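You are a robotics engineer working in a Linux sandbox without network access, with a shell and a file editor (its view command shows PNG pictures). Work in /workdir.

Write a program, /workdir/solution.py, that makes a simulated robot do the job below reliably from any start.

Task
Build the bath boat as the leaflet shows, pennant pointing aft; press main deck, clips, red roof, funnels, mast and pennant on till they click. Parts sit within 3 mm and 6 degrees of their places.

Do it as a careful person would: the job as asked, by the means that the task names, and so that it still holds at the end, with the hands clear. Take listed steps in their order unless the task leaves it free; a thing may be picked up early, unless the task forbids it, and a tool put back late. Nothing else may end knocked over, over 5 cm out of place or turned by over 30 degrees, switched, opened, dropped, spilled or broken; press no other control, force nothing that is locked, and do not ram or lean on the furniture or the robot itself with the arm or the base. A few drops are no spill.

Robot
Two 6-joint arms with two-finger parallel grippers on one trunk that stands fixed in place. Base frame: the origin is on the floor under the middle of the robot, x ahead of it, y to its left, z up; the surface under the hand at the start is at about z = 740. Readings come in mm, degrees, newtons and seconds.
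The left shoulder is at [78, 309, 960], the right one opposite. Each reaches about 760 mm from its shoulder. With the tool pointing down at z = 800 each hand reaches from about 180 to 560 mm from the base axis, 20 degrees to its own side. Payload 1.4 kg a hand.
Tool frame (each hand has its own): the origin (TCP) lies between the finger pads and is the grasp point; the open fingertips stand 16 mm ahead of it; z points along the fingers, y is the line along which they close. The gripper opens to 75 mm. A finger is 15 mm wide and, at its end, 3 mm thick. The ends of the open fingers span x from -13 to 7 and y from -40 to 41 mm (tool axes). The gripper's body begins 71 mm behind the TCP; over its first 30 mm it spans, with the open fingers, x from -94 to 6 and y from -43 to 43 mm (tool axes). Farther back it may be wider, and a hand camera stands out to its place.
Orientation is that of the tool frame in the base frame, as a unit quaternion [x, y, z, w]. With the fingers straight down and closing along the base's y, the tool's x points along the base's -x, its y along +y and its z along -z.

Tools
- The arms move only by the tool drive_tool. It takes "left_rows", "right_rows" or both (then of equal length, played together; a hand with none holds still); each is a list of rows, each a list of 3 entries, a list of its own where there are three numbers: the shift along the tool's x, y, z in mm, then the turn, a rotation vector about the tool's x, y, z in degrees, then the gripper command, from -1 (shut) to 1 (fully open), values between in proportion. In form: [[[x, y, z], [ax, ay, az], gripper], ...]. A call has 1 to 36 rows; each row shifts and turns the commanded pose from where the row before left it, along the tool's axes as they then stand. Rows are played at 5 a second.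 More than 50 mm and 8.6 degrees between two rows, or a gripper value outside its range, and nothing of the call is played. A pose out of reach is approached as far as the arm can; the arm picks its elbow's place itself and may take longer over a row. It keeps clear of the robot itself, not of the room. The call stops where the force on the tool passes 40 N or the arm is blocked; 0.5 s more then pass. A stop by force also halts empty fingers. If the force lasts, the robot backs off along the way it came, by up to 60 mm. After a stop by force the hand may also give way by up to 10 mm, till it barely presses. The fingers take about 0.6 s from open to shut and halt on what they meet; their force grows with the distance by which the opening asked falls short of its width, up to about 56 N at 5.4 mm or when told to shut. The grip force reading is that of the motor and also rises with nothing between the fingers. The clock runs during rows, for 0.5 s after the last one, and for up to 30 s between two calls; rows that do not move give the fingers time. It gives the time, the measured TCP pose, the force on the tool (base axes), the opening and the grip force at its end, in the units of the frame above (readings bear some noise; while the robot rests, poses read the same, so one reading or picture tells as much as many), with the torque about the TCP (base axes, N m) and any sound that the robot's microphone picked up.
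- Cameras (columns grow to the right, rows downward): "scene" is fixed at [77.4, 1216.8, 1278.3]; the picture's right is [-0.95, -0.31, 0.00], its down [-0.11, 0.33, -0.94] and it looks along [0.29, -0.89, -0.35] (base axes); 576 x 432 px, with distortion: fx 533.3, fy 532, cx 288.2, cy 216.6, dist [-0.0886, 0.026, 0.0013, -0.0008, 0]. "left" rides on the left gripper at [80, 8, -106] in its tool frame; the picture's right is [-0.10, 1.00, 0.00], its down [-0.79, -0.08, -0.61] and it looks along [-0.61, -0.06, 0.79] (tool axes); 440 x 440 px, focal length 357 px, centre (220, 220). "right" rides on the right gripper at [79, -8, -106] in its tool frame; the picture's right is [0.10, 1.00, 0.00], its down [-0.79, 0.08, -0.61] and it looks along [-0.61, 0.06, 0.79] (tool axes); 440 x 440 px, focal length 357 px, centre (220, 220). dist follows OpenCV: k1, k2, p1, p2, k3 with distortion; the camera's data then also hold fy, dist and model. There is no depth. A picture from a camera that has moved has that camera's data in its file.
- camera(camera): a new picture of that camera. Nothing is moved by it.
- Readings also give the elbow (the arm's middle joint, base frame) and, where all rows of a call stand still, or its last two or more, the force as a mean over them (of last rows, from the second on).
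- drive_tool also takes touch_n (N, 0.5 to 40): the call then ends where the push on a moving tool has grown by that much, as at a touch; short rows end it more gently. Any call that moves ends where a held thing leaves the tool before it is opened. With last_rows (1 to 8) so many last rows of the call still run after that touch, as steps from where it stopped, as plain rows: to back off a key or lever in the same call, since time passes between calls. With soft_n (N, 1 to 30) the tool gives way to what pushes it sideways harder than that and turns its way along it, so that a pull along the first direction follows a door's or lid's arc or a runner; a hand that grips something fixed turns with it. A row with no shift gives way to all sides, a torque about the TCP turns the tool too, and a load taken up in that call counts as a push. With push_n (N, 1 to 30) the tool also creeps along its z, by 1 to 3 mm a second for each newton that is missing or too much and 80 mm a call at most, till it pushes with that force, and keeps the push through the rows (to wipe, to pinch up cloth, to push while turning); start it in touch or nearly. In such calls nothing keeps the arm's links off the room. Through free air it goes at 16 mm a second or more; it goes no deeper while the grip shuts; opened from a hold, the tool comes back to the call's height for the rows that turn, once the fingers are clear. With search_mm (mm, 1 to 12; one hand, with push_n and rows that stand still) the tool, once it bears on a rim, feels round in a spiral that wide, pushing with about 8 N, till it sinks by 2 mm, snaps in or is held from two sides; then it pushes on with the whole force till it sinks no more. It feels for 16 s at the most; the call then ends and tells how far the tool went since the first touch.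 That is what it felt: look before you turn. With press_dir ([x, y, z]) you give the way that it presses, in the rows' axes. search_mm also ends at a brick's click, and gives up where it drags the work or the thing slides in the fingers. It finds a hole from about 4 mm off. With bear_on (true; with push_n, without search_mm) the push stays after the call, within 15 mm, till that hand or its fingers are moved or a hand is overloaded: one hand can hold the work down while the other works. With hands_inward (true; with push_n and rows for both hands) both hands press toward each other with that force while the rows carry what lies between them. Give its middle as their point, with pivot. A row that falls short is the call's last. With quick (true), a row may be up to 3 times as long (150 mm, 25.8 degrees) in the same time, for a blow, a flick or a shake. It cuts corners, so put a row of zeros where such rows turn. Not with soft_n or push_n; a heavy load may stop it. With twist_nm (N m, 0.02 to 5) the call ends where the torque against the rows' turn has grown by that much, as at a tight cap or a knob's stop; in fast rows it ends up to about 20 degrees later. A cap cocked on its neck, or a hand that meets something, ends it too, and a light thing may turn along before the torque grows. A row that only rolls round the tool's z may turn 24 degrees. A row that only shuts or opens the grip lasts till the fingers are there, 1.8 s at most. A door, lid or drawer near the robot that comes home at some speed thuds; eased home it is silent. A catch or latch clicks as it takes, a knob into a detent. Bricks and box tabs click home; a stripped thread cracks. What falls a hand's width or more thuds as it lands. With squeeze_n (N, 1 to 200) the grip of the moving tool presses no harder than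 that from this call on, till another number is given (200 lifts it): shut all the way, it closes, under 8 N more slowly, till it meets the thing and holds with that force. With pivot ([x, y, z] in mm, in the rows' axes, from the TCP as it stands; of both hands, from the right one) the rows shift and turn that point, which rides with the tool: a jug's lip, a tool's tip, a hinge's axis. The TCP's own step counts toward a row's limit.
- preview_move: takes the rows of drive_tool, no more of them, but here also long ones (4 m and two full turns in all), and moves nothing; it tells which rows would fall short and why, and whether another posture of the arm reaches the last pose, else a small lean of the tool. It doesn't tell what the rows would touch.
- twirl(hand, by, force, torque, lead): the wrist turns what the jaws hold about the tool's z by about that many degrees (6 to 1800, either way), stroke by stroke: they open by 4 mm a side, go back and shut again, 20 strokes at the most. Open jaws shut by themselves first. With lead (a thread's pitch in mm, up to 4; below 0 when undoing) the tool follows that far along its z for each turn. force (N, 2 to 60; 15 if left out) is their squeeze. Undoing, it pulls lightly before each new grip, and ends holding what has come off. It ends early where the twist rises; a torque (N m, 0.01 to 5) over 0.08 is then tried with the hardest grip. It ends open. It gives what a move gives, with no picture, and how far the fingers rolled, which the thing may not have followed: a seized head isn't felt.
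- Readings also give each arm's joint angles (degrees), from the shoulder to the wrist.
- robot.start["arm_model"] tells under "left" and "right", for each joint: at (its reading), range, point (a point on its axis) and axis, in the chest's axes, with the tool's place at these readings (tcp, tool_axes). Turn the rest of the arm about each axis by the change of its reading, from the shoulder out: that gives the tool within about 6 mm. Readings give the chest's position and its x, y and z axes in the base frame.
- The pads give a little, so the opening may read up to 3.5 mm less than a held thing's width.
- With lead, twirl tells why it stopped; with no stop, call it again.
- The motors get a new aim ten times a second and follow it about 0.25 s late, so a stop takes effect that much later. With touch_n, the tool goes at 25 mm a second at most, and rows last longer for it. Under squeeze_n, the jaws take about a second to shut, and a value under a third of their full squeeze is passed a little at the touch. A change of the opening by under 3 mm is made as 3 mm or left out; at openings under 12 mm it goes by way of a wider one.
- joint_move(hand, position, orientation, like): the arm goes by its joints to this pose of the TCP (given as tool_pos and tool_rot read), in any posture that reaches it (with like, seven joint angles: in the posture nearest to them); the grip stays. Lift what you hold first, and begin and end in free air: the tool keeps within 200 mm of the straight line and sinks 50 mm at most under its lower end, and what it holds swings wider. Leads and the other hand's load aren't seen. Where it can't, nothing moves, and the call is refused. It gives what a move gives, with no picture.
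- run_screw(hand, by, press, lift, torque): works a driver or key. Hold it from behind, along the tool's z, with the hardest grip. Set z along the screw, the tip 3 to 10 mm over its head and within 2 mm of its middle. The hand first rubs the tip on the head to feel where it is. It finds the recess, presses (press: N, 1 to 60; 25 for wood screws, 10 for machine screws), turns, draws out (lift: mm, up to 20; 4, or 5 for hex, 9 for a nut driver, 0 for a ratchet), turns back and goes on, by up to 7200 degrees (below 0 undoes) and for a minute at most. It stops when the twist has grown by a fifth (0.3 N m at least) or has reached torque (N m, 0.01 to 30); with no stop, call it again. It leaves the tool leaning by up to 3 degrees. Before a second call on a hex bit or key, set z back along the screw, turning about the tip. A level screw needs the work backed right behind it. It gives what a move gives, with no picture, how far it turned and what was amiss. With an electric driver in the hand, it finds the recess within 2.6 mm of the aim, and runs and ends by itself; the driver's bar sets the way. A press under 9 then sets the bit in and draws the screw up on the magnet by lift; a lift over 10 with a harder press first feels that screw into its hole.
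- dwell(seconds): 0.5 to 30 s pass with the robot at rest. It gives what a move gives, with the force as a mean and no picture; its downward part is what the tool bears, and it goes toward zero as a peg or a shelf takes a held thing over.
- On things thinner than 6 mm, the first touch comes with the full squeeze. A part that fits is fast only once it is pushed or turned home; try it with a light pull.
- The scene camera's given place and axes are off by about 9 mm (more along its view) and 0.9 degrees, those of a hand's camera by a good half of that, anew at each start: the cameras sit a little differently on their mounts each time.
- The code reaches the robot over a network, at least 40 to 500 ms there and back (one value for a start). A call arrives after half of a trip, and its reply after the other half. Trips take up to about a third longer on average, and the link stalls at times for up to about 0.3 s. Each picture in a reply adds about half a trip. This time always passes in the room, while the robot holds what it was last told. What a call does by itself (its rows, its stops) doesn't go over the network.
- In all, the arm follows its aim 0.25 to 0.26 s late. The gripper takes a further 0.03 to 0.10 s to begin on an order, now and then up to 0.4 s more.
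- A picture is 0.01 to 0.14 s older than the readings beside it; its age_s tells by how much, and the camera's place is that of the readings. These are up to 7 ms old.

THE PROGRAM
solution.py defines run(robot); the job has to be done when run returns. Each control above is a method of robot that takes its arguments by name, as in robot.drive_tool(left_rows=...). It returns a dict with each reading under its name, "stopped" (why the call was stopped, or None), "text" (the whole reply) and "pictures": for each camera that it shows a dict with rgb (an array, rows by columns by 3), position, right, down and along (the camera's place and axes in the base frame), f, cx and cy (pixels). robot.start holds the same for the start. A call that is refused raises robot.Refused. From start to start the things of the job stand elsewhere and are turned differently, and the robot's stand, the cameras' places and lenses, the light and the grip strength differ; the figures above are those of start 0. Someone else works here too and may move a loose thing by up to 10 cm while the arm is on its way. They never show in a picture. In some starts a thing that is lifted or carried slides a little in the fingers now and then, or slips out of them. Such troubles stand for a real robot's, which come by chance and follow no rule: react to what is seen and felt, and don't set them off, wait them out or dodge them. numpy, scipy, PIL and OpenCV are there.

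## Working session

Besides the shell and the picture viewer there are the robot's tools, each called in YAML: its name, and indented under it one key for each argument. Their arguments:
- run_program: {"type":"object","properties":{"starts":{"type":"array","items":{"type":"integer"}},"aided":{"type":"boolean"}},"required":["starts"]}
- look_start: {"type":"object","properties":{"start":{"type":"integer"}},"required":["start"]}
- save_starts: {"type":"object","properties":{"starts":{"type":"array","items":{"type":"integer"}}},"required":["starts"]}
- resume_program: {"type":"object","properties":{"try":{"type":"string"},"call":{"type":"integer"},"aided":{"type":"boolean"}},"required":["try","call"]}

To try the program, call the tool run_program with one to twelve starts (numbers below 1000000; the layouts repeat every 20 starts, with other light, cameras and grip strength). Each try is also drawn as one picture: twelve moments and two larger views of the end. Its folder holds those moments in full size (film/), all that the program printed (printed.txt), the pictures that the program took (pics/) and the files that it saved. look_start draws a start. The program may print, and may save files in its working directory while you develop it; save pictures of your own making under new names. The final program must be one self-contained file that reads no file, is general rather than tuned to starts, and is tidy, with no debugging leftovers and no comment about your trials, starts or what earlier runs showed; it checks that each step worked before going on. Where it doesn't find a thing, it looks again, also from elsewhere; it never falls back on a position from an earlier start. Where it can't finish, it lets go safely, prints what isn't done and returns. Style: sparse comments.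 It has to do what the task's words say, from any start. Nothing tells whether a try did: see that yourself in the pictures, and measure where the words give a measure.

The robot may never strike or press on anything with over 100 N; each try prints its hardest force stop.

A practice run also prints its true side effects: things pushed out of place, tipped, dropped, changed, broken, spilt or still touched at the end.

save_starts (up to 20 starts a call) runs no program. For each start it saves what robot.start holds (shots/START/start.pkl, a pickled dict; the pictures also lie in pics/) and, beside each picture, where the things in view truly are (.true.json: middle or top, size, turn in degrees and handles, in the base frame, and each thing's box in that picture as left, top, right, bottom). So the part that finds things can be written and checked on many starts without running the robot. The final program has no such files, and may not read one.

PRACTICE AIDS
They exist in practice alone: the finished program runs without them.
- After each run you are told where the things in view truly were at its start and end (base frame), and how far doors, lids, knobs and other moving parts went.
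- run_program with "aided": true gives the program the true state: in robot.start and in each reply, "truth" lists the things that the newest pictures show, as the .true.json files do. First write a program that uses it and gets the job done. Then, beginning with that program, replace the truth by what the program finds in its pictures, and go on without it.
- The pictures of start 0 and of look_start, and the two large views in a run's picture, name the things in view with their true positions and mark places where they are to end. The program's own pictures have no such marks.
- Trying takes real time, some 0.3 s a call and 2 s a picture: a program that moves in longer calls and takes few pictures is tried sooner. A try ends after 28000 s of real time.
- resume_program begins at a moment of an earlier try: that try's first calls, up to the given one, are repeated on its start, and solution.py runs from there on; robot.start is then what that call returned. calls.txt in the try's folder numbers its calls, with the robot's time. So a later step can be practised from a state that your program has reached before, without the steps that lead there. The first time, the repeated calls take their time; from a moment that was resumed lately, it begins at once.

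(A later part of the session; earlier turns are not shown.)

```bash
cd /workdir; wc -l src/*.py; ls runs | tail -20
```

```text
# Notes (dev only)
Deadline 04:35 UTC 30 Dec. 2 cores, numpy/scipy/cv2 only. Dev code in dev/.
   94 src/geo.py
  302 src/job.py
   28 src/kin.py
  146 src/parts.py
  142 src/plan.py
  245 src/vis.py
  374 src/world.py
 1331 total
010_start0
011_start0
012_start0
013_start0
014_start0
014_start1
014_start2
014_start3
015_start24
015_start25
015_start26
015_start27
015_start28
015_start29
015_start30
015_start31
015_start32
015_start33
015_start34
015_start35
```

```bash
cd /workdir; cat src/geo.py src/vis.py
```

```text
from functools import cached_property
from itertools import product

import cv2
import numpy as np
from scipy.spatial.transform import Rotation


def rot(axis, degrees):
    return Rotation.from_euler(axis, degrees, degrees=True).as_matrix()


def pose(R=None, p=(0, 0, 0)):
    T = np.eye(4)
    T[:3, 3] = p
    if R is not None:
        T[:3, :3] = R
    return T


def at(x=0.0, y=0.0, z=0.0, yaw=0.0):
    return pose(rot('z', yaw), (x, y, z))


def inv(T):
    return pose(T[:3, :3].T, -T[:3, :3].T @ T[:3, 3])


def apply(T, points):
    return np.asarray(points, float) @ T[:3, :3].T + T[:3, 3]


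def twist(v):
    """Pose from a shift (mm) and a rotation vector (degrees)."""
    return pose(Rotation.from_rotvec(v[3:], degrees=True).as_matrix(), v[:3])


def untwist(T):
    return np.r_[T[:3, 3], Rotation.from_matrix(T[:3, :3]).as_rotvec(degrees=True)]


def yaw_of(T):
    return np.degrees(np.arctan2(T[1, 0] - T[0, 1], T[0, 0] + T[1, 1]))


def tilt_of(T):
    return np.degrees(np.arccos(np.clip(T[2, 2], -1, 1)))


def wrap(angle, period=360.0):
    return (angle + period / 2) % period - period / 2


def norm(v):
    return np.linalg.norm(v, axis=-1)


def unit(v):
    return v / np.maximum(norm(v), 1e-9)[..., None]


def loft(rings, colours, closed=False, bevel=0.0, place=None):
    """Solid through anticlockwise rings, listed from below; closed joins the last ring to the first."""
    n, m = len(rings[0]), len(rings)
    colours = [colours] * m if isinstance(colours, str) else colours
    faces = [([k * n + i, k * n + (i + 1) % n, (k + 1) % m * n + (i + 1) % n, (k + 1) % m * n + i], colours[k])
             for k in range(m if closed else m - 1) for i in range(n)]
    if not closed:
        faces += [(list(range(n))[::-1], colours[0]), (list(range((m - 1) * n, m * n)), colours[-1])]
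    points = np.vstack(rings)
    return points if place is None else apply(place, points), faces, bevel


def level(outline, z):
    return np.c_[outline, np.full(len(outline), z)]


def rectangle(length, width, x=0.0, y=0.0):
    return np.array([[-1, -1], [1, -1], [1, 1], [-1, 1]]) * [length / 2, width / 2] + [x, y]


def box(length, width, z0, z1, colour, x=0.0, y=0.0, **more):
    return loft([level(rectangle(length, width, x, y), z) for z in (z0, z1)], colour, **more)


def lathe(profile, colours, x=0.0, y=0.0, sides=24, **more):
    a = np.arange(sides) * 2 * np.pi / sides
    circle = np.c_[np.cos(a), np.sin(a)] / np.cos(np.pi / sides) ** 0.67
    return loft([level(circle * r + [x, y], z) for r, z in profile], colours, **more)


def adjoint(T):
    R = T[:3, :3]
    return np.block([[R, np.radians(np.cross(T[:3, 3], R.T).T)], [np.zeros((3, 3)), R]])
from geo import *

# Hue and its tolerance in degrees, then the ranges of saturation and of value.
PALETTE = {
    'red': (5, 6, 0.68, 1.0, 0.1, 1.0),
    'orange': (27, 6, 0.76, 1.0, 0.25, 1.0),
    'brown': (26, 7, 0.62, 0.78, 0.12, 0.58),
    'skin': (29, 7, 0.5, 0.76, 0.25, 1.0),
    'tan': (47, 14, 0.3, 0.68, 0.42, 1.0),
    'yellow': (47, 8, 0.7, 1.0, 0.2, 1.0),
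    'green': (131, 14, 0.47, 0.8, 0.12, 1.0),
    'blue': (213, 11, 0.6, 1.0, 0.12, 1.0),
    'pink': (338, 12, 0.48, 0.78, 0.2, 1.0),
    'white': (0, 180, 0.0, 0.25, 0.48, 1.0),
    'steel': (0, 180, 0.0, 0.22, 0.3, 1.0),
    'black': (0, 180, 0.0, 0.4, 0.0, 0.3),
    'finger': (0, 180, 0.0, 1.0, 0.0, 0.34),
    'tray': (130, 16, 0.24, 0.4, 0.25, 1.0),
}
COLOURS = list(PALETTE)
FOCAL, MIDDLE, SIDE = 356.8, 219.5, 440
GAMMA, DARK = 1.5, 0.12


class Shape:
    """Triangles and edges of a union of solids."""

    def __init__(self, *solids):
        points, tris, edges = [], [], []
        for V, faces, bevel in solids:
            base, sides = sum(map(len, points)), {}
            points.append(V)
            for face, colour in faces:
                normal = unit(np.cross(V[face], np.roll(V[face], -1, 0)).sum(0))
                tris += [(base + np.array([face[0], a, b]), normal, COLOURS.index(colour))
                         for a, b in zip(face[1:], face[2:])]
                for a, b in zip(face, face[1:] + face[:1]):
                    sides[a, b] = normal, colour
            edges += [(base + a, base + b, *sides[a, b], *sides[b, a], bevel) for a, b in sides if a < b]
        self.V = np.vstack(points)
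        self.tris, self.normals, self.colours = map(np.array, zip(*tris))
        self.a, self.b, self.n1, c1, self.n2, c2, self.bevel = map(np.array, zip(*edges))
        self.crease = ((self.n1 * self.n2).sum(1) < 0.82) | (c1 != c2)
        self.centre = (self.V.min(0) + self.V.max(0)) / 2
        self.radius = norm(self.V - self.centre).max()

    @cached_property
    def skin(self):
        """Points spread over the surface, about 3 mm apart."""
        points = []
        for a, b, c in self.V[self.tris]:
            n = int(max(norm(b - a), norm(c - a)) / 2) + 2
            u, v = np.meshgrid(np.linspace(0, 1, n), np.linspace(0, 1, n))
            points.append(a + np.c_[u[u + v < 1.001], v[u + v < 1.001]] @ [b - a, c - a])
        points = np.vstack([self.V] + points)
        return points[np.unique(np.round(points / 2.5), axis=0, return_index=True)[1]]


def project(X):
    return X[..., :2] / np.maximum(X[..., 2:], 1.0) * FOCAL + MIDDLE


def rays(uv):
    return np.concatenate([(uv - MIDDLE) / FOCAL, np.ones_like(uv[..., :1])], -1)


def in_frame(uv, border=4):
    return ((uv >= border) & (uv <= SIDE - 1 - border)).all(-1)


def cast(uv, scene):
    """Depth, normal, colour and owner of the nearest surface at each pixel; scene maps names to (shape, pose)."""
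    D = rays(uv)
    depth, normal = np.full(len(D), 1e5), np.zeros((len(D), 3))
    colour, owner = np.full(len(D), -1), np.full(len(D), '', object)
    for name, (shape, T) in scene.items():
        V = apply(T, shape.V)
        q = project(V)
        near = np.flatnonzero((uv >= q.min(0)).all(1) & (uv <= q.max(0)).all(1) & (depth > V[:, 2].min()))
        if not len(near):
            continue
        N = shape.normals @ T[:3, :3].T
        d = (N * V[shape.tris[:, 0]]).sum(1)
        front = np.flatnonzero(d < 0)
        P = V[shape.tris[front]]
        W, ray = np.cross(P, np.roll(P, -1, 1)).astype(np.float32), D[near].astype(np.float32)
        i, j = np.nonzero((ray @ W[:, 0].T <= 0) & (ray @ W[:, 1].T <= 0) & (ray @ W[:, 2].T <= 0))
        i, j = near[i], front[j]
        z = d[j] / np.minimum((D[i] * N[j]).sum(1), -1e-9)
        order = np.argsort(-z)
        order = order[z[order] < depth[i[order]]]
        i, j = i[order], j[order]
        depth[i], normal[i], colour[i], owner[i] = z[order], N[j], shape.colours[j], name
    return depth, normal, colour, owner


def edge_points(shape, T, step):
    """Points on the outline and the creases: in the part's frame, with their normals in the picture."""
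    eye = inv(T)[:3, 3]
    A, B = shape.V[shape.a], shape.V[shape.b]
    ray = unit(eye - (A + B) / 2)
    f1, f2 = (shape.n1 * ray).sum(1), (shape.n2 * ray).sum(1)
    rim = (f1 > 0) != (f2 > 0)
    a, b = apply(T, A), apply(T, B)
    use = (rim | (shape.crease & (np.minimum(f1, f2) > 0.1))) & (np.minimum(a[:, 2], b[:, 2]) > 15)
    length = np.minimum(norm(project(a) - project(b)), 900) * use
    count = np.diff(np.r_[0, np.round(np.cumsum(length) / step)]).astype(int)
    e = np.repeat(np.arange(len(A)), count)
    t = (np.arange(len(e)) - np.repeat(np.cumsum(count) - count, count) + 0.5) / count[e]
    P = A[e] + t[:, None] * (B - A)[e]
    mid = unit(shape.n1 + shape.n2)[e]
    side = unit(np.cross((B - A)[e], eye - P))
    side *= np.sign((side * mid).sum(1) + 1e-9)[:, None]
    half = np.maximum((mid * shape.n1[e]).sum(1), 0.5)[:, None]
    rounded = P + shape.bevel[e, None] * (np.where(rim[e, None], side, mid) - mid / half)
    return {'P': rounded, 'sharp': P, 'n': unit((side @ T[:3, :3].T)[:, :2]), 'e': e, 't': t}


def pick(table, rows):
    return {key: value[rows] for key, value in table.items()}


def visible_edges(name, scene, up, step=3.0, gap=1.8):
    """The edge points of one thing that show, with what is expected on their two sides."""
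    shape, T = scene[name]
    s = edge_points(shape, T, step)
    s = pick(s, in_frame(project(apply(T, s['P']))))
    X = apply(T, s['sharp'])
    uv = project(X)
    hits = cast(np.vstack([uv, uv - gap * s['n'], uv + gap * s['n']]), scene)
    depth, normal, colour, owner = (h.reshape(3, len(X), *h.shape[1:]) for h in hits)
    ahead = X[:, 2] - depth
    facing = np.abs((normal[0] * unit(X)).sum(1))
    shows = ahead[0] * np.maximum(facing, 0.25) < 0.7
    shows &= ~((owner[1:] != name) & (ahead[1:] > 4)).any(0) & (owner[1:] == name).any(0)
    flat = (colour[1] == colour[2]) & ((normal[1] * normal[2]).sum(1) > 0.9)
    shows &= ~(flat & (depth[2] - depth[1] < 3))
    s.update(inner=colour[1], outer=colour[2], rise=(normal[2] - normal[1]) @ up - flat,
             outline=(owner[1] == name) & (owner[2] != name))
    return pick(s, shows)


def hsv(image):
    """Hue, value, and a saturation that is freed of the camera's tone curve."""
    top, low = image.max(2), image.min(2)
    return cv2.cvtColor(image, cv2.COLOR_RGB2HSV)[..., 0], 1 - (low + 0.02) * (1.2 - top) / (1.2 - low) / (top + 0.02), top


def warmth_of(rgb):
    """Log ratios of red to blue on the pale green trays: their median tells the colour cast."""
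    image = cv2.GaussianBlur(rgb.astype(np.float32) / 255, (0, 0), 1.5)[::4, ::4].copy()
    h, s, v = hsv(image)
    tray = image[(abs(h - 125) < 45) & (abs(s - 0.32) < 0.13) & (abs(v - 0.6) < 0.28)]
    return np.log(tray[:, 0] / tray[:, 2]) + 0.04


class Picture:
    def __init__(self, rgb, warmth=0.0):
        image = rgb.astype(np.float32) / 255
        self.image = image ** GAMMA
        image = cv2.GaussianBlur(image, (0, 0), 0.7)
        gains = np.exp(np.float32([-0.5, 0, 0.5]) * np.float32(warmth) * (1 - image.min(2, keepdims=True) ** 10))
        balanced = np.minimum(image * gains, 1)
        h, s, v = hsv(np.where(image > 0.97, balanced.max(2, keepdims=True), balanced))

        def within(x, low, high, soft):
            return np.exp(-0.5 * (np.maximum(np.maximum(low - x, x - high), 0) / soft) ** 2)

        tint = np.array([within(wrap(h - hue), -span, span, 4) * within(s, s0, s1, 0.045)
                         for hue, span, s0, s1, _, _ in PALETTE.values()])
        tint[[COLOURS.index('white'), COLOURS.index('steel')]] *= 1 - 0.8 * tint[-1] * (v > 0.25)
        self.like = tint * [within(v, v0, v1, 0.06) for *_, v0, v1 in PALETTE.values()]
        shaded = tint * [within(v, v0 / 2, v1, 0.06) for *_, v0, v1 in PALETTE.values()]
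        self.maybe = np.maximum(np.maximum(self.like, 0.8 * shaded), 0.7 * within(v, 0, 0.14, 0.05))
        self.maybe[COLOURS.index('steel')].clip(0.6, out=self.maybe[COLOURS.index('steel')])
        soft = cv2.GaussianBlur(self.image, (0, 0), 1.3)
        gx, gy = (cv2.Sobel(soft, cv2.CV_32F, *d) / 4 / (norm(soft)[..., None] + DARK) for d in ((1, 0), (0, 1)))
        self.tensor = np.stack([(gx * gx).sum(2), 2 * (gx * gy).sum(2), (gy * gy).sum(2)], -1)

    def sides(self, s, inside, outside):
        """How well the colours at these places suit the two sides of each edge."""
        def suits(uv, own, other):
            x, y = np.moveaxis(np.clip(np.round(uv), 0, SIDE - 1).astype(int), -1, 0)
            return np.where(own < 0, 1 - 0.7 * self.like[other, y, x], self.maybe[own, y, x])

        inner, outer = s['inner'][:, None], s['outer'][:, None]
        return (0.2 + 0.8 * suits(inside, inner, outer)) * (0.2 + 0.8 * suits(outside, outer, inner))

    def match(self, s, uv, reach):
        """Offset to the most fitting edge along each normal, and how good that edge is."""
        k = np.arange(-reach - 2, reach + 2.01, 0.5)
        line = uv[:, None] + k[:, None] * s['n'][:, None]
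        across = (s['n'][:, ::-1] * [1, -1])[:, None]
        profile = sum(cv2.remap(self.image, (line + o * across).astype(np.float32), None, cv2.INTER_CUBIC,
                                borderMode=cv2.BORDER_REPLICATE) for o in (-1, 0, 1)) / 3
        change = profile[:, 5:-3] - profile[:, 3:-5]
        slope = norm(change)
        contrast = slope / (norm(profile[:, 4:-4]) + DARK)
        shaded = (s['inner'] == s['outer']) & (np.abs(s['rise']) > 0.5)
        wrong_way = shaded[:, None] & (change.sum(2) * s['rise'][:, None] < 0)
        good = np.minimum(contrast / 0.1, np.sqrt(contrast / 0.1)) * self.sides(s, line[:, :-8], line[:, 8:])
        good *= np.where(wrong_way, 0.3, 1.0)
        k = k[4:-4]
        peak = (slope[:, 1:-1] >= slope[:, :-2]) & (slope[:, 1:-1] > slope[:, 2:])
        score = peak * (good * np.exp(-0.5 * (k / (0.7 * reach)) ** 2))[:, 1:-1]
        i, j = np.arange(len(uv)), score.argmax(1) + 1
        left, top, right = slope[i, j - 1], slope[i, j], slope[i, j + 1]
        fine = np.clip(0.5 * (left - right) / np.minimum(left - 2 * top + right, -1e-6), -1, 1)
        return k[j] + 0.5 * fine, np.minimum(good[i, j], 1.0) * peak[i, j - 1]

    def agreement(self, s, uv):
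        """How well the edges lie over real ones, for many layouts uv[point, layout] at once."""
        x, y = np.moveaxis(np.clip(np.round(uv), 0, SIDE - 1).astype(int), -1, 0)
        nx, ny = s['n'].T
        edge = np.einsum('ijk,ik->ij', self.tensor[y, x], np.c_[nx * nx, nx * ny, ny * ny].astype(np.float32))
        step = 2.5 * s['n'][:, None]
        return (np.minimum(np.sqrt(np.abs(edge)) / 0.12, 1) * self.sides(s, uv - step, uv + step)).mean(0)


def edge_terms(s, T, offset, weight):
    """Normal equations for a small move of a thing in its own frame, allowing for a common bias of its edges."""
    X = apply(T, s['P'])
    G = np.c_[s['n'], -(s['n'] * X[:, :2]).sum(1) / X[:, 2]] * FOCAL / X[:, 2:] @ T[:3, :3]
    J = np.c_[G, np.radians(np.cross(s['P'], G)), s['n'], s['outline']]
    H, g = J.T @ (J * weight[:, None]), J.T @ (weight * offset)
    K = H[:6, 6:] @ np.linalg.inv(H[6:, 6:] + np.diag([40, 40, 12]))
    H, g = H[:6, :6] - K @ H[6:, :6], g[:6] - K @ g[6:]
    limit = np.linalg.inv(np.eye(6) + H * np.repeat([0.1, 0.07], 3) ** 2)
    return limit @ H, limit @ g


def edge_weight(offset, strength, reach):
    scale = 0.35 * reach
    return 0.3 * (strength / (1 + (offset / scale) ** 2) / scale) ** 2


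def silhouette(shape, T, colour=None, shrink=1):
    V = apply(T, shape.V)[shape.tris]
    front = ((shape.normals @ T[:3, :3].T * V[:, 0]).sum(1) < 0) & (V[..., 2].min(1) > 10)
    if colour is not None:
        front &= shape.colours == colour
    mask = np.zeros((SIDE // shrink, SIDE // shrink), np.uint8)
    for corners in np.round(((project(V[front]) + 0.5) / shrink - 0.5) * 8).astype(np.int32):
        cv2.fillConvexPoly(mask, corners, 1, shift=3)
    return mask
```

```bash
cd /workdir; cat src/parts.py src/kin.py
```

```text
from vis import *

TABLE, TRAY = 740.0, 744.6
LYING = pose(rot('x', 90))


def boat_outline(*starboard):
    half = np.array(starboard, float) * [1, -1]
    return np.vstack([half, half[::-1] * [1, -1]])


def inset(outline, by):
    n = unit(np.roll(outline, -1, 0) - outline)[:, ::-1] * [-1, 1]
    m = np.roll(n, 1, 0)
    return outline + by * (n + m) / (1 + (n * m).sum(1))[:, None]


def hull_shape():
    rim = boat_outline((-99.9, 55), (53.9, 55), (99, 44), (129, 25), (141, 8))
    walls = [(5.9, 0), (0, 33.8), (0, 44), (2.4, 44), (2.4, 33), (2.8, 32.5), (8.2, 5)]
    solids = [loft([level(inset(rim, by), z) for by, z in walls], ['red'] + ['white'] * 3 + ['red'] * 3)]
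    for x, length, width in ((-53.8, 55.2, 43.2), (33, 71, 37.5)):
        solids.append(loft([level(rectangle(length - by, width - by, x), z)
                            for by, z in ((0, 5), (0, 11.8), (5.4, 11.8), (5.4, 5))], 'red', closed=True))
    for y in (40, -40):
        for aft, fore, top in ((-141.8, -132.8, 41.7), (-132.8, -123, 25.5), (-123, -99.9, 41.7)):
            solids.append(box(fore - aft, 10, 16.3, top, 'red', (aft + fore) / 2, y))
    return Shape(*solids)


def deck_shape():
    edge = boat_outline((-116.8, 50.8), (32.9, 50.8), (76.8, 40.1), (105.4, 21.9), (116.1, 6.7))
    rings = [lathe([(14.2, 4.3), (14.2, 8.8), (11.7, 8.8), (11.7, 4.3)], 'tan', x, y, closed=True)
             for x, y in ((-99.6, 29.6), (-99.6, -29.6), (65.2, 0))]
    pegs = [lathe([(r, 4.3), (r, top)], 'tan', x, y, sides=16)
            for x, y, r, top in ((33.2, 28, 4.8, 15.4), (33.2, -28, 4.8, 15.4), (98.1, 0, 3.4, 14.4))]
    return Shape(loft([level(edge, 0), level(edge, 4.3)], 'tan'),
                 box(68.2, 41.2, 4.3, 19.7, 'tan', -32, bevel=1.3), *rings, *pegs)


def wheel_shape():
    return Shape(*[lathe([(21.9, z), (21.9, z + 3.2)], 'yellow', place=LYING, sides=32) for z in (-33, 29.8)],
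                 *[box(3, 41.8, -29.8, 29.8, 'yellow', place=LYING @ at(yaw=a)) for a in (0, 60, 120)],
                 lathe([(4, -46.8), (4, 46.8)], 'steel', place=LYING, sides=12))


def sailor_shape(colour):
    return Shape(lathe([(10.5, 0), (11.1, 16.3), (10.2, 23), (6, 27.1)], colour),
                 lathe([(6, 27.1), (8.5, 32.3), (7.9, 39.5)], 'skin'),
                 lathe([(9.6, 39.5), (9.6, 42.1), (6, 44.8)], 'white'))


def stack(colour, *steps):
    bottoms = [0] + [top for _, top in steps]
    return [lathe([(r, z), (r, top)], colour) for (r, top), z in zip(steps, bottoms)]


SHAPES = {
    'hull': hull_shape(),
    'deck': deck_shape(),
    'wheel': wheel_shape(),
    'motor': Shape(box(48, 36, 0, 22.6, 'green', bevel=3), lathe([(11.5, 22.6), (11.5, 23.4)], 'white')),
    'ballast': Shape(box(61.4, 30.1, 0, 19.7, 'steel', bevel=1.5)),
    'clip': Shape(box(25.4, 11.9, 7.3, 17, 'black', bevel=1.2), box(7.8, 9.4, 0, 7.3, 'black')),
    'cabin': Shape(box(76.6, 48.7, 0, 30.9, 'white', bevel=0.5)),
    'sun deck': Shape(box(83.4, 55.6, 0, 12.2, 'blue', bevel=1), box(27, 27, 12.2, 21.5, 'blue', 20.2, bevel=0.6),
                      lathe([(6.7, 12.2), (6.7, 24.3)], 'blue', -21.8)),
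    'life ring': Shape(lathe([(13.8, 0), (16.3, 2.5), (16.3, 6.7), (13.8, 9.2), (10.2, 9.2), (7.7, 6.7),
                              (7.7, 2.5), (10.2, 0)], 'orange', closed=True)),
    'wheelhouse': Shape(box(35.5, 35.5, 0, 27, 'white', bevel=0.5)),
    'roof': Shape(box(42.3, 42.3, 0, 12, 'red', bevel=0.5)),
    'orange sailor': sailor_shape('orange'),
    'green sailor': sailor_shape('green'),
    'blue sailor': sailor_shape('blue'),
    'mast': Shape(*stack('brown', (7.8, 12.4), (5.8, 69.8), (3.2, 82.4))),
    'funnel': Shape(lathe([(10, 0), (10, 36), (10, 46), (10, 56)], ['yellow', 'red', 'yellow', 'yellow']),
                    lathe([(5.5, 56), (5.5, 65.4)], 'yellow')),
    'pennant': Shape(lathe([(7, 0), (7, 18.6), (5, 20.6)], 'pink'),
                     loft([level([[-6, 2.9], [-6, 19.4], [-32.8, 12]], z) for z in (-1.5, 1.5)], 'pink', place=LYING)),
    'crown': Shape(lathe([(12.3, 0), (12.3, 13.4), (6, 13.4), (6, 0)], 'black', closed=True)),
}

CRADLE = Shape(*[box(24, 12, -30, 12, 'tray', 0, y) for y in (40, -40)])

# Turns about the upright axis that leave a part looking the same; 0 stands for any turn.
SYMMETRY = {'hull': 360, 'deck': 360, 'sun deck': 360, 'pennant': 360, 'wheelhouse': 90, 'roof': 90,
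            'wheel': 180, 'motor': 180, 'ballast': 180, 'clip': 180, 'cabin': 180}
STAND_HEIGHT = {'hull': TABLE, 'wheel': 774.4, 'clip': 747.0}

# The leaflet's steps: name, kind, what carries it, its place there, how deep it engages, whether it clicks.
STEPS = [
    ('motor', 'motor', 'hull', (-53.8, 0, 5), 7, False),
    ('ballast', 'ballast', 'hull', (33, 0, 5), 7, False),
    ('deck', 'deck', 'hull', (20.8, 0, 34.8), 9, True),
    ('wheel', 'wheel', 'hull', (-127.9, 0, 29.6), 17, False),
    ('port clip', 'clip', 'hull', (-127.9, 40, 34.5), 7, True),
    ('starboard clip', 'clip', 'hull', (-127.9, -40, 34.5), 7, True),
    ('cabin', 'cabin', 'deck', (-32, 0, 4.3), 16, False),
    ('sun deck', 'sun deck', 'cabin', (0, 0, 24.8), 6.2, False),
    ('life ring', 'life ring', 'sun deck', (-21.8, 0, 12.2), 12, False),
    ('wheelhouse', 'wheelhouse', 'sun deck', (20.2, 0, 12.2), 9.5, False),
    ('roof', 'roof', 'wheelhouse', (0, 0, 20.8), 6.2, True),
    ('orange sailor', 'orange sailor', 'deck', (65.2, 0, 4.3), 4.5, False),
    ('green sailor', 'green sailor', 'deck', (-99.6, 29.6, 4.3), 4.5, False),
    ('blue sailor', 'blue sailor', 'deck', (-99.6, -29.6, 4.3), 4.5, False),
    ('mast', 'mast', 'deck', (98.1, 0, 4.3), 10, True),
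    ('port funnel', 'funnel', 'deck', (33.2, 28, 4.3), 11, True),
    ('starboard funnel', 'funnel', 'deck', (33.2, -28, 4.3), 11, True),
    ('pennant', 'pennant', 'mast', (0, 0, 69.8), 12.5, True),
    ('port crown', 'crown', 'port funnel', (0, 0, 56), 9.5, False),
    ('starboard crown', 'crown', 'starboard funnel', (0, 0, 56), 9.5, False),
]

# Ways to hold a part: where the fingertips go, the width there, and the headings of the hand in the part's frame.
ALONG, ACROSS, AROUND = (90, -90), (0, 180), tuple(range(-180, 180, 15))
GRIPS = {
    'hull': [((-98.6, 0, 33), 8, ALONG)],
    'motor': [((0, 0, 10), 47.6, ALONG), ((0, 0, 10), 35.6, ACROSS)],
    'ballast': [((0, 0, 10), 61.4, ALONG), ((0, 0, 10), 30.1, ACROSS)],
    'deck': [((-32, 0, 8), 67.6, ALONG), ((-12, 0, 8), 40.8, ACROSS)],
    'wheel': [((0, 0, 10), 3, ALONG)],
    'clip': [((0, y, 10), 25.4, ALONG) for y in (0, 3.5, -3.5)],
    'cabin': [((0, 0, 13), 48.7, ACROSS)],
    'sun deck': [((20, 0, 15), 26.6, ALONG), ((0, 0, 4), 55.3, ACROSS)],
    'life ring': [((0, 0, 2.8), 32.6, AROUND)],
    'wheelhouse': [((0, 0, 12), 35.5, ALONG + ACROSS)],
    'roof': [((0, 0, 3.5), 42.3, ALONG + ACROSS)],
    'mast': [((0, 0, z), 11.6, AROUND) for z in (32, 48)],
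    'funnel': [((0, 0, z), 20, AROUND) for z in (24, 38)],
    'pennant': [((0, 0, 4), 14, (0, 15, -15, 180, 165, -165))],
    'crown': [((0, 0, 3), 24.8, AROUND)],
    **{colour + ' sailor': [((0, 0, 9), 22, AROUND)] for colour in ('orange', 'green', 'blue')},
}

FINGERTIP = np.array([0.5, 0.0, 16.0])
# Sections of a finger in the tool frame: z, near x, far x, inner y, outer y.
FINGER = np.array([[-66, 8.8, -74, 3.0, 28.0], [-46, 8.8, -60, 2.6, 19.5], [-36, 8.8, -49, 2.0, 15.2],
                   [-24, 8.8, -39.4, 1.5, 10.2], [-12, 8.3, -28.4, 0.7, 6.1], [-2, 8.4, -19.7, 0.1, 4.3],
                   [6, 8.3, -12.7, -0.1, 3.0], [13, 8.0, -5.3, -0.2, 2.0], [16, 5.1, -2.7, 0.1, 1.8]])


def gripper_shape(opening):
    fingers = [loft([level(np.array([[far, inner], [near, inner], [near, outer], [far, outer]])[::s] * [1, s]
                           + [0, s * opening / 2], z) for z, near, far, inner, outer in FINGER], 'finger')
               for s in (1, -1)]
    return Shape(*fingers, box(104, 150, -100, -64, 'finger', -42))
from parts import *

UP = np.array([0.0, 0.0, 1.0])
DOWN = np.diag([-1.0, 1.0, -1.0])
BASES = {'left': np.array([60.0, 300.0, 960.0]), 'right': np.array([60.0, -300.0, 960.0])}
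UPPER_ARM, FOREARM = 264.0, 252.3


def posture(side, T):
    """Axes of the six joints, points on them, and the least margin to a limit (degrees, or mm of stretch)."""
    base = BASES[side]
    x, _, z = T[:3, :3].T
    wrist = apply(T, [-44, 0, -166.5])
    out = unit((wrist - base) * [1, 1, 0])
    across = np.array([-out[1], out[0], 0])
    link = unit(z - across * (across @ z))
    knuckle, shoulder = wrist - 73.8 * link, base + 20 * out
    span = norm(knuckle - shoulder)
    rise = np.arctan2(knuckle[2] - shoulder[2], (knuckle - shoulder) @ out)
    rise += np.arccos(np.clip((UPPER_ARM ** 2 + span ** 2 - FOREARM ** 2) / (2 * UPPER_ARM * span), -1, 1))
    elbow = shoulder + UPPER_ARM * (np.cos(rise) * out + np.sin(rise) * UP)
    fore = unit(knuckle - elbow)
    sway = (link @ out) * -UP + link[2] * out
    pitch = np.degrees(np.arctan2(fore @ -sway, fore @ link))
    roll = np.degrees(np.arctan2(np.cross(sway, x) @ z, sway @ x))
    margin = min(UPPER_ARM + FOREARM - span, span - 200, 88 - abs(pitch - 13.75), 118 - abs(roll),
                 70 - abs(np.degrees(np.arcsin(across @ z))))
    return np.array([UP, across, across, across, sway, z]), np.array([base, shoulder, elbow, knuckle, wrist, wrist]), margin
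```

```bash
cd /workdir; cat src/world.py
```

```text
from kin import *

# Doubts of an arm's readings: joint offsets, shift of its base, sag, place of the fingers, play of the joints.
ARM_DOUBT = np.r_[0.6, 1.0, 1.0, 2.5, 1.5, 2.0, 8.0, 3.0, 3.0, 0.7, 0.7, 1.2, 1.5, [1.0] * 3, [0.4] * 3, [0.13] * 6]
LOOSE = (30, 30, 0.5, 0.4, 0.4, 30)
SLIP, JOLT = (3, 0.3, 3, 1.5, 8, 1.5), (4, 4, 1, 1, 1, 2)
GOOD_FIT, SURE_FIT = 0.38, 0.55


def spread(T, sigma, frame=None):
    """Covariance, in the frame T, of moves along the base's axes or along those of another frame."""
    B = adjoint(inv(T) @ (pose(p=T[:3, 3]) if frame is None else frame))
    return B * np.square(sigma) @ B.T


class Frame:
    pose = np.eye(4)

    def lever(self, size):
        return np.zeros((6, size))


TABLE_TOP = Frame()


class Thing:
    def __init__(self, kind, key, first):
        self.kind, self.key, self.slot = kind, key, slice(first, first + 6)
        self.shape = SHAPES[kind]
        self.parent, self.local = None, np.eye(4)
        self.placed, self.lost = False, True
        self.least_share = 0.3 if self.shape.radius > 100 else 0.6

    @property
    def pose(self):
        return self.parent.pose @ self.local

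    def lever(self, size):
        """How the pose, in its own frame, follows the estimated quantities."""
        M = adjoint(inv(self.local)) @ self.parent.lever(size)
        M[:, self.slot] += np.eye(6)
        return M

    def adjust(self, step):
        self.local = self.local @ twist(step[self.slot])

    def covers(self, points):
        local = apply(inv(self.pose), points)
        return (np.abs(local - self.shape.centre) < np.ptp(self.shape.V, axis=0) / 2 + 1).all(1)


class Hand:
    """Where a hand truly is: its reading, put right by the estimated errors of its arm."""

    def __init__(self, side, first):
        self.side, self.slot = side, slice(first, first + len(ARM_DOUBT))
        self.errors = np.zeros(len(ARM_DOUBT))
        self.read = self.pose = self.mount = np.eye(4)
        self.opening = 75.0
        self.warmth = np.zeros(1)

    def loads(self, T):
        axes, points, _ = posture(self.side, T)
        return axes, points, (np.cross(apply(T, [-40, 0, -110]) - points, -UP) * axes).sum(1)[1:5] / 300

    def truly(self, T):
        axes, points, load = self.loads(T)
        e = self.errors
        turns = Rotation.from_rotvec(axes * (e[:6] + e[19:] + np.r_[0, load * e[9:13], 0])[:, None], degrees=True)
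        for R, point in zip(turns.as_matrix()[::-1], points[::-1]):
            T = pose(R, point - R @ point) @ T
        return pose(p=e[6:9]) @ T @ twist(e[13:19])

    def reading_for(self, T):
        read = T
        for _ in range(4):
            read = read @ inv(self.truly(read)) @ T
        return read

    def lever(self, size):
        axes, points, load = self.loads(self.read)
        R = self.read[:3, :3]
        J = np.c_[np.radians(np.cross(axes, self.read[:3, 3] - points)) @ R, axes @ R].T
        M = np.zeros((6, size))
        M[:, self.slot] = np.hstack([J, np.r_[R.T, np.zeros((3, 3))], J[:, 1:5] * load, np.eye(6), J])
        return M

    def adjust(self, step):
        self.errors = self.errors + step[self.slot]
        self.pose = self.truly(self.read)


class World:
    """Kalman filter over the errors of both arms and the poses of all parts."""

    def __init__(self):
        n = len(ARM_DOUBT)
        self.hands = {'left': Hand('left', 0), 'right': Hand('right', n)}
        kinds = ['hull'] + [step[1] for step in STEPS]
        self.things = [Thing(kind, f'{kind} {i}', 2 * n + 6 * i) for i, kind in enumerate(kinds)]
        self.hull, self.stands = self.things[0], np.zeros((0, 3))
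        self.size = 2 * n + 6 * len(kinds)
        self.cov = np.diag(np.r_[ARM_DOUBT, ARM_DOUBT, np.zeros(6 * len(kinds))] ** 2)

    def known(self):
        return [thing for thing in self.things if thing.parent]

    def note(self, reply):
        for side, hand in self.hands.items():
            read = pose(Rotation.from_quat(reply[side + '_tool_rot']).as_matrix(), reply[side + '_tool_pos'])
            moved = norm(untwist(inv(hand.read) @ read) * [1, 1, 1, 4, 4, 4])
            if moved > 0.4:
                keep, play = np.exp(-moved / 12), np.arange(hand.slot.stop - 6, hand.slot.stop)
                hand.errors[-6:] *= keep
                self.cov[play] *= keep
                self.cov[:, play] *= keep
                drift = (0.015 * ARM_DOUBT[:-6]) ** 2 * min(moved, 300) / 100
                self.cov[hand.slot, hand.slot] += np.diag(np.r_[drift, (1 - keep ** 2) * ARM_DOUBT[-6:] ** 2])
            hand.read, hand.opening = read, reply[side + '_opening']
            hand.pose = hand.truly(read)

    def doubt(self, thing, sigma, frame=None):
        self.cov[thing.slot, thing.slot] += spread(thing.pose, sigma, frame)

    def put(self, thing, parent, T, sigma, frame=None):
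        thing.parent, thing.local = parent, inv(parent.pose) @ T
        self.cov[thing.slot], self.cov[:, thing.slot] = 0, 0
        self.doubt(thing, sigma, frame)

    def relative(self, thing, other):
        """Pose of a thing as seen from a hand or another thing, its lever and its covariance."""
        T = inv(other.pose) @ thing.pose
        M = thing.lever(self.size) - adjoint(inv(T)) @ other.lever(self.size)
        return T, M, M @ self.cov @ M.T + 1e-6 * np.eye(6)

    def fuse(self, thing, hand, seen, H):
        for _ in range(2):
            T, M, S = self.relative(thing, hand)
            step = self.cov @ M.T @ np.linalg.solve(S, untwist(inv(T) @ seen))
            for item in self.known() + list(self.hands.values()):
                item.adjust(step)
        gain = M @ self.cov
        self.cov = self.cov - gain.T @ np.linalg.solve(np.eye(6) + H @ S, H) @ gain
        self.cov = (self.cov + self.cov.T) / 2


class Fit:
    def __init__(self, T, H=None, score=0.0, points=0, strain=0.0):
        self.T, self.H, self.score, self.points, self.strain = T, H, score, points, strain
        self.good = score > GOOD_FIT and strain < 40
        self.merit = score * np.exp(-0.005 * strain)


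class View:
    """One picture of a hand's camera, and the fitting of parts to it."""

    def __init__(self, world, hand, rgb):
        if len(hand.warmth) < 20000:
            hand.warmth = np.r_[hand.warmth, warmth_of(rgb)]
        self.world, self.hand, self.picture = world, hand, Picture(rgb, np.median(hand.warmth))
        self.gripper = gripper_shape(hand.opening), inv(hand.mount)
        self.seen, self.missed = {}, set()

    def from_base(self):
        return inv(self.hand.pose @ self.hand.mount)

    def scene(self):
        C = self.from_base()
        return {'gripper': self.gripper, **{t.key: (t.shape, C @ t.pose) for t in self.world.known()}}

    def edges(self, group, T, scene):
        """The visible edge points of things that move as one, in the frame of the first, which is at T."""
        places = [inv(group[0].pose) @ thing.pose for thing in group] if group[1:] else [np.eye(4)]
        scene = {**scene, **{thing.key: (thing.shape, T @ place) for thing, place in zip(group, places)}}
        step = np.clip(group[0].shape.radius * FOCAL / max(T[2, 3], 50) / 25, 2.0, 5.0)
        tables = [visible_edges(thing.key, scene, self.from_base()[:3, 2], step) for thing in group]
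        for s, place in zip(tables, places):
            s['P'] = apply(place, s['P'])
        return {key: np.concatenate([s[key] for s in tables]) for key in tables[0]}

    def starts(self, s, T, S):
        """Poses to fit from: the best places on a grid over the directions in which the prior is widest."""
        s = pick(s, slice(None, None, len(s['P']) // 130 + 1))
        uv = project(apply(T, s['P']))
        axes = np.linalg.cholesky(S).T
        moves = np.array([project(apply(T @ twist(0.01 * v), s['P'])) - uv for v in axes]) / 0.01
        across = (moves * s['n']).sum(2)
        ways = np.linalg.svd(across)[0].T
        spreads = np.percentile(np.abs(ways @ across), 92, axis=1)
        grids = [np.arange(-n, n + 1) * step / max(spread, 0.1)
                 for spread, step, most in zip(spreads, (2.5, 2.5, 5), (16, 16, 2))
                 for n in [int(min(2.5 * spread / step, most))]]
        steps = np.stack(np.meshgrid(*grids), -1).reshape(-1, 3)
        steps = steps[norm(steps) < 3]
        score = self.picture.agreement(s, uv[:, None] + np.einsum('gk,knd->ngd', steps @ ways[:3], moves, optimize=True))
        score *= np.exp(-0.025 * norm(steps) ** 2)
        found, least = [], 0.8 * score.max()
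        while len(found) < 3 and score.max() > least:
            best = steps[score.argmax()]
            found.append(T @ twist(best @ ways[:3] @ axes))
            score[norm((steps - best) * spreads[:3]) < 6] = 0
        return found, max(min(spreads[0], 2.5), spreads[3])

    def refine(self, group, T, prior, S, scene, reaches):
        stiffness, s, laid = np.linalg.inv(S), None, T
        for reach in reaches:
            if s is None or np.abs(project(apply(T, s['P'])) - project(apply(laid, s['P']))).max() > 3:
                s, laid = self.edges(group, T, scene), T
                if len(s['P']) < 12:
                    return Fit(T)
            offset, strength = self.picture.match(s, project(apply(T, s['P'])), reach)
            H, g = edge_terms(s, T, offset, edge_weight(offset, strength, reach))
            T = T @ twist(np.linalg.solve(H + stiffness, g + stiffness @ untwist(inv(T) @ prior)))
        weight = np.where(s['inner'] == s['outer'], 0.5, 1.0)
        score = np.average(strength * np.exp(-0.5 * (offset / 1.1) ** 2), weights=weight)
        error = untwist(inv(prior) @ T)
        return Fit(T, H, score, len(offset), error @ stiffness @ error)

    def fit(self, group, prior, S, scene, near=False):
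        """The pose near a prior one (camera frame, covariance S) at which the edges match best."""
        s = self.edges(group, prior, scene)
        if len(s['P']) < 12:
            return Fit(prior)
        starts, slack = ([], 2) if near else self.starts(s, prior, S)
        reaches = [r for r in (9, 6, 4) if r < 2.5 * slack] + [3, 2, 2]
        fits = [self.refine(group, T, prior, S, scene, reaches) for T in starts or [prior]]
        for fit in fits:
            fit.merit *= min(fit.points / len(s['P']), 1) ** 0.5
        return max(fits, key=lambda fit: fit.merit)

    def follow(self, thing, jolt=None, riders=(), near=False):
        """Fit a thing where it is expected; with a jolt (a covariance), also try whether it has been shifted."""
        T, _, S = self.world.relative(thing, self.hand)
        group, prior, scene = [thing, *riders], inv(self.hand.mount) @ T, self.scene()
        fit = self.fit(group, prior, S, scene, near)
        if jolt is not None and fit.points and fit.merit < 0.8:
            other = self.fit(group, prior, S + jolt, scene)
            if other.good and other.merit > 1.1 * fit.merit and other.points > 25:
                self.world.cov[thing.slot, thing.slot] += jolt
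                fit = other
        if fit.good:
            H = np.linalg.solve(np.eye(6) + fit.H * np.repeat([0.4, 0.2], 3) ** 2, fit.H) if riders else fit.H
            self.world.fuse(thing, self.hand, self.hand.mount @ fit.T, H)
            self.seen[thing] = fit
            self.missed.discard(thing)
        elif thing not in self.seen and fit.points > 25 and self.share(thing, prior) > thing.least_share:
            self.missed.add(thing)
        return fit

    def share(self, thing, T):
        """The part of a thing that lies in the picture and is not hidden."""
        X = apply(T, thing.shape.skin[::len(thing.shape.skin) // 60])
        uv = project(X)
        depth = cast(uv, {key: item for key, item in self.scene().items() if key != thing.key})[0]
        return (in_frame(uv) & (depth > X[:, 2] - 2)).mean()

    def follow_all(self, suspect=None):
        """Fit all known things: first the load, then the boat as a whole, then the rest by their size in the picture."""
        def size(thing):
            T = scene[thing.key][1]
            uv = np.clip(project(apply(T, thing.shape.V)), 0, SIDE)
            return np.ptp(uv, axis=0).prod() * (apply(T, thing.shape.centre)[2] > 20 - 0.5 * thing.shape.radius)

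        world, scene, grip = self.world, self.scene(), self.hand.pose @ at(*FINGERTIP)
        things = sorted((t for t in world.known() if size(t) > 400), key=lambda t: -size(t))
        for thing in things:
            if thing.parent is self.hand:
                world.doubt(thing, np.multiply(SLIP, 0.08), grip)
                self.follow(thing, spread(thing.pose, SLIP, grip))
        riders = [thing for thing in things if thing.placed and thing is not suspect and thing.kind != 'wheel']
        if world.hull in things and world.hull.parent is TABLE_TOP:
            world.doubt(world.hull, (0.3, 0.3, 0, 0, 0, 0.2))
            self.follow(world.hull, spread(world.hull.pose, JOLT), riders)
        for thing in things:
            if isinstance(thing.parent, Hand) or thing is world.hull and not riders:
                continue
            if thing.parent is TABLE_TOP and thing is not world.hull:
                world.doubt(thing, (0.15, 0.15, 0, 0, 0, 12 / thing.shape.radius))
            if thing.kind == 'wheel':
                world.doubt(thing, (0, 0, 0, 0, 6, 0), thing.pose)
            self.follow(thing, spread(thing.pose, (4, 4, 3, 5, 5, 6)) if thing is suspect else None)

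    def on_plane(self, uv, z):
        C = self.hand.pose @ self.hand.mount
        ray = C[:3, :3] @ rays(np.asarray(uv, float))
        return C[:3, 3] + ray * (z - C[2, 3]) / min(ray[2], -0.05)

    def guesses(self, thing, rests, free):
        """Poses on the table at which the thing would fill a patch of its colour, best first."""
        shape, C = thing.shape, self.from_base()
        like = cv2.resize(self.picture.like[shape.colours[0]], None, fx=0.5, fy=0.5, interpolation=cv2.INTER_AREA) * free
        _, _, stats, middles = cv2.connectedComponentsWithStats((like > 0.5).astype(np.uint8))
        like, free = (np.pad(a, 110).astype(np.float32) for a in (like, free))
        found = []
        for patch, (area, middle) in enumerate(zip(stats[1:, 4], middles[1:] * 2 + 0.5)):
            for rest, turns in rests if area > 12 else ():
                centre = apply(rest, shape.centre)
                spot = self.on_plane(middle, centre[2])
                across = shape.radius * FOCAL / 2 / apply(C, spot)[2]
                in_reach = spot[0] > 150 and across > 6 and np.hypot(spot[0] - 60, abs(spot[1]) - 300) < 625 + shape.radius
                for yaw in turns if in_reach and 0.08 < area / across ** 2 < 8 else ():
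                    T = at(*spot, yaw) @ at(*-centre) @ rest
                    mask = silhouette(shape, C @ T, shape.colours[0], 2)
                    x, y, w, h = cv2.boundingRect(mask)
                    inside = np.pad(mask[y:y + h, x:x + w], 3)
                    around = cv2.dilate(inside, np.ones((7, 7), np.uint8)) - inside
                    m = int(min(0.5 * across + 2, 100))
                    window = np.s_[y + 107 - m:y + 113 + h + m, x + 107 - m:x + 113 + w + m]
                    hit, shown, spill = (cv2.matchTemplate(a[window], b.astype(np.float32), cv2.TM_CCORR)
                                         for a, b in ((like, inside), (free, inside), (like, around)))
                    score = hit / (np.maximum(shown, 0.5 * inside.sum()) + spill + 0.3 * np.maximum(area - hit, 1))
                    dy, dx = np.unravel_index(score.argmax(), score.shape)
                    moved = self.on_plane(middle + 2 * np.array([dx - m, dy - m]), centre[2])
                    found.append((score.max(), patch, pose(p=moved - spot) @ T))
        best = []
        for score, patch, T in sorted(found, key=lambda f: -f[0]):
            rivals = [other for origin, other in best if origin == patch]
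            if score > 0.4 and len(rivals) < 4 and all(np.abs(untwist(inv(T) @ other)).max() > 25 for other in rivals):
                best.append((patch, T))
        return [T for _, T in best[:20]]

    def search(self, things):
        """Look for loose things anywhere in the picture; where two claim one spot, the better fit wins."""
        if not things:
            return
        keys = [thing.key for thing in things]
        scene = {key: item for key, item in self.scene().items() if key not in keys}
        free = 1 - np.max([silhouette(*item, shrink=2) for item in scene.values()], 0)
        C, claims = self.from_base(), []
        for thing in {thing.kind: thing for thing in things}.values():
            for guess in self.guesses(thing, upright(thing.kind), free):
                fit = self.fit([thing], C @ guess, spread(guess, (4, 4, 3, 1.5, 1.5, 7)), scene)
                if fit.score > SURE_FIT and fit.points >= 40 and self.share(thing, fit.T) > thing.least_share:
                    claims.append((fit.score, thing.kind, guess, inv(C) @ fit.T))
        for _, kind, guess, T in sorted(claims, key=lambda claim: -claim[0]):
            rivals = [thing for thing in things if thing.kind == kind and thing not in self.seen]
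            skin = apply(T, SHAPES[kind].skin[::7])
            if not rivals or any(other.covers(skin).mean() > 0.2 for other in self.seen):
                continue
            thing = min(rivals, key=lambda t: norm(t.pose[:3, 3] - T[:3, 3]) if t.parent else 150)
            before = thing.parent, thing.local, self.world.cov.copy()
            spot = self.on_plane(project(apply(C, T[:3, 3])), guess[2, 3])
            self.world.put(thing, TABLE_TOP, pose(rot('z', yaw_of(T @ inv(guess))) @ guess[:3, :3], spot), LOOSE)
            if kind == 'wheel':
                self.world.doubt(thing, (0, 0, 0, 0, 10, 0), thing.pose)
            if self.follow(thing, near=True).good:
                thing.lost = False
            else:
                thing.parent, thing.local, self.world.cov = before


def upright(kind):
    period = SYMMETRY.get(kind, 0)
    turns = -90 + wrap(np.arange(0, max(period, 1), 10), max(period, 1))
    T = at(z=STAND_HEIGHT.get(kind, TRAY))
    return [(T @ pose(rot('y', roll)), turns) for roll in ((-20, 0, 20) if kind == 'wheel' else (0,))]


def find_mount(mount, pictures):
    """The camera's place on the hand, from the outline of the fingers at several openings."""
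    T, stiffness = inv(mount), np.diag(np.array([6, 6, 6, 0.6, 0.6, 0.6]) ** -2.0)
    camera = adjoint(inv(mount))
    stiffness = camera.T @ stiffness @ camera
    for reach in (30, 24, 18, 12, 8, 6, 4, 3, 2, 2):
        H, g, scores = stiffness, stiffness @ untwist(inv(T) @ inv(mount)), []
        for picture, opening in pictures:
            s = visible_edges('gripper', {'gripper': (gripper_shape(opening), T)}, np.zeros(3))
            s = pick(s, s['outline'] & (s['sharp'][:, 2] > -40))
            offset, strength = picture.match(s, project(apply(T, s['P'])), reach)
            terms = edge_terms(s, T, offset, edge_weight(offset, strength, reach))
            H, g = H + terms[0], g + terms[1]
            scores.append((strength * np.exp(-0.5 * offset ** 2)).mean())
        T = T @ twist(np.linalg.solve(H, g))
    return inv(T), np.mean(scores)
```

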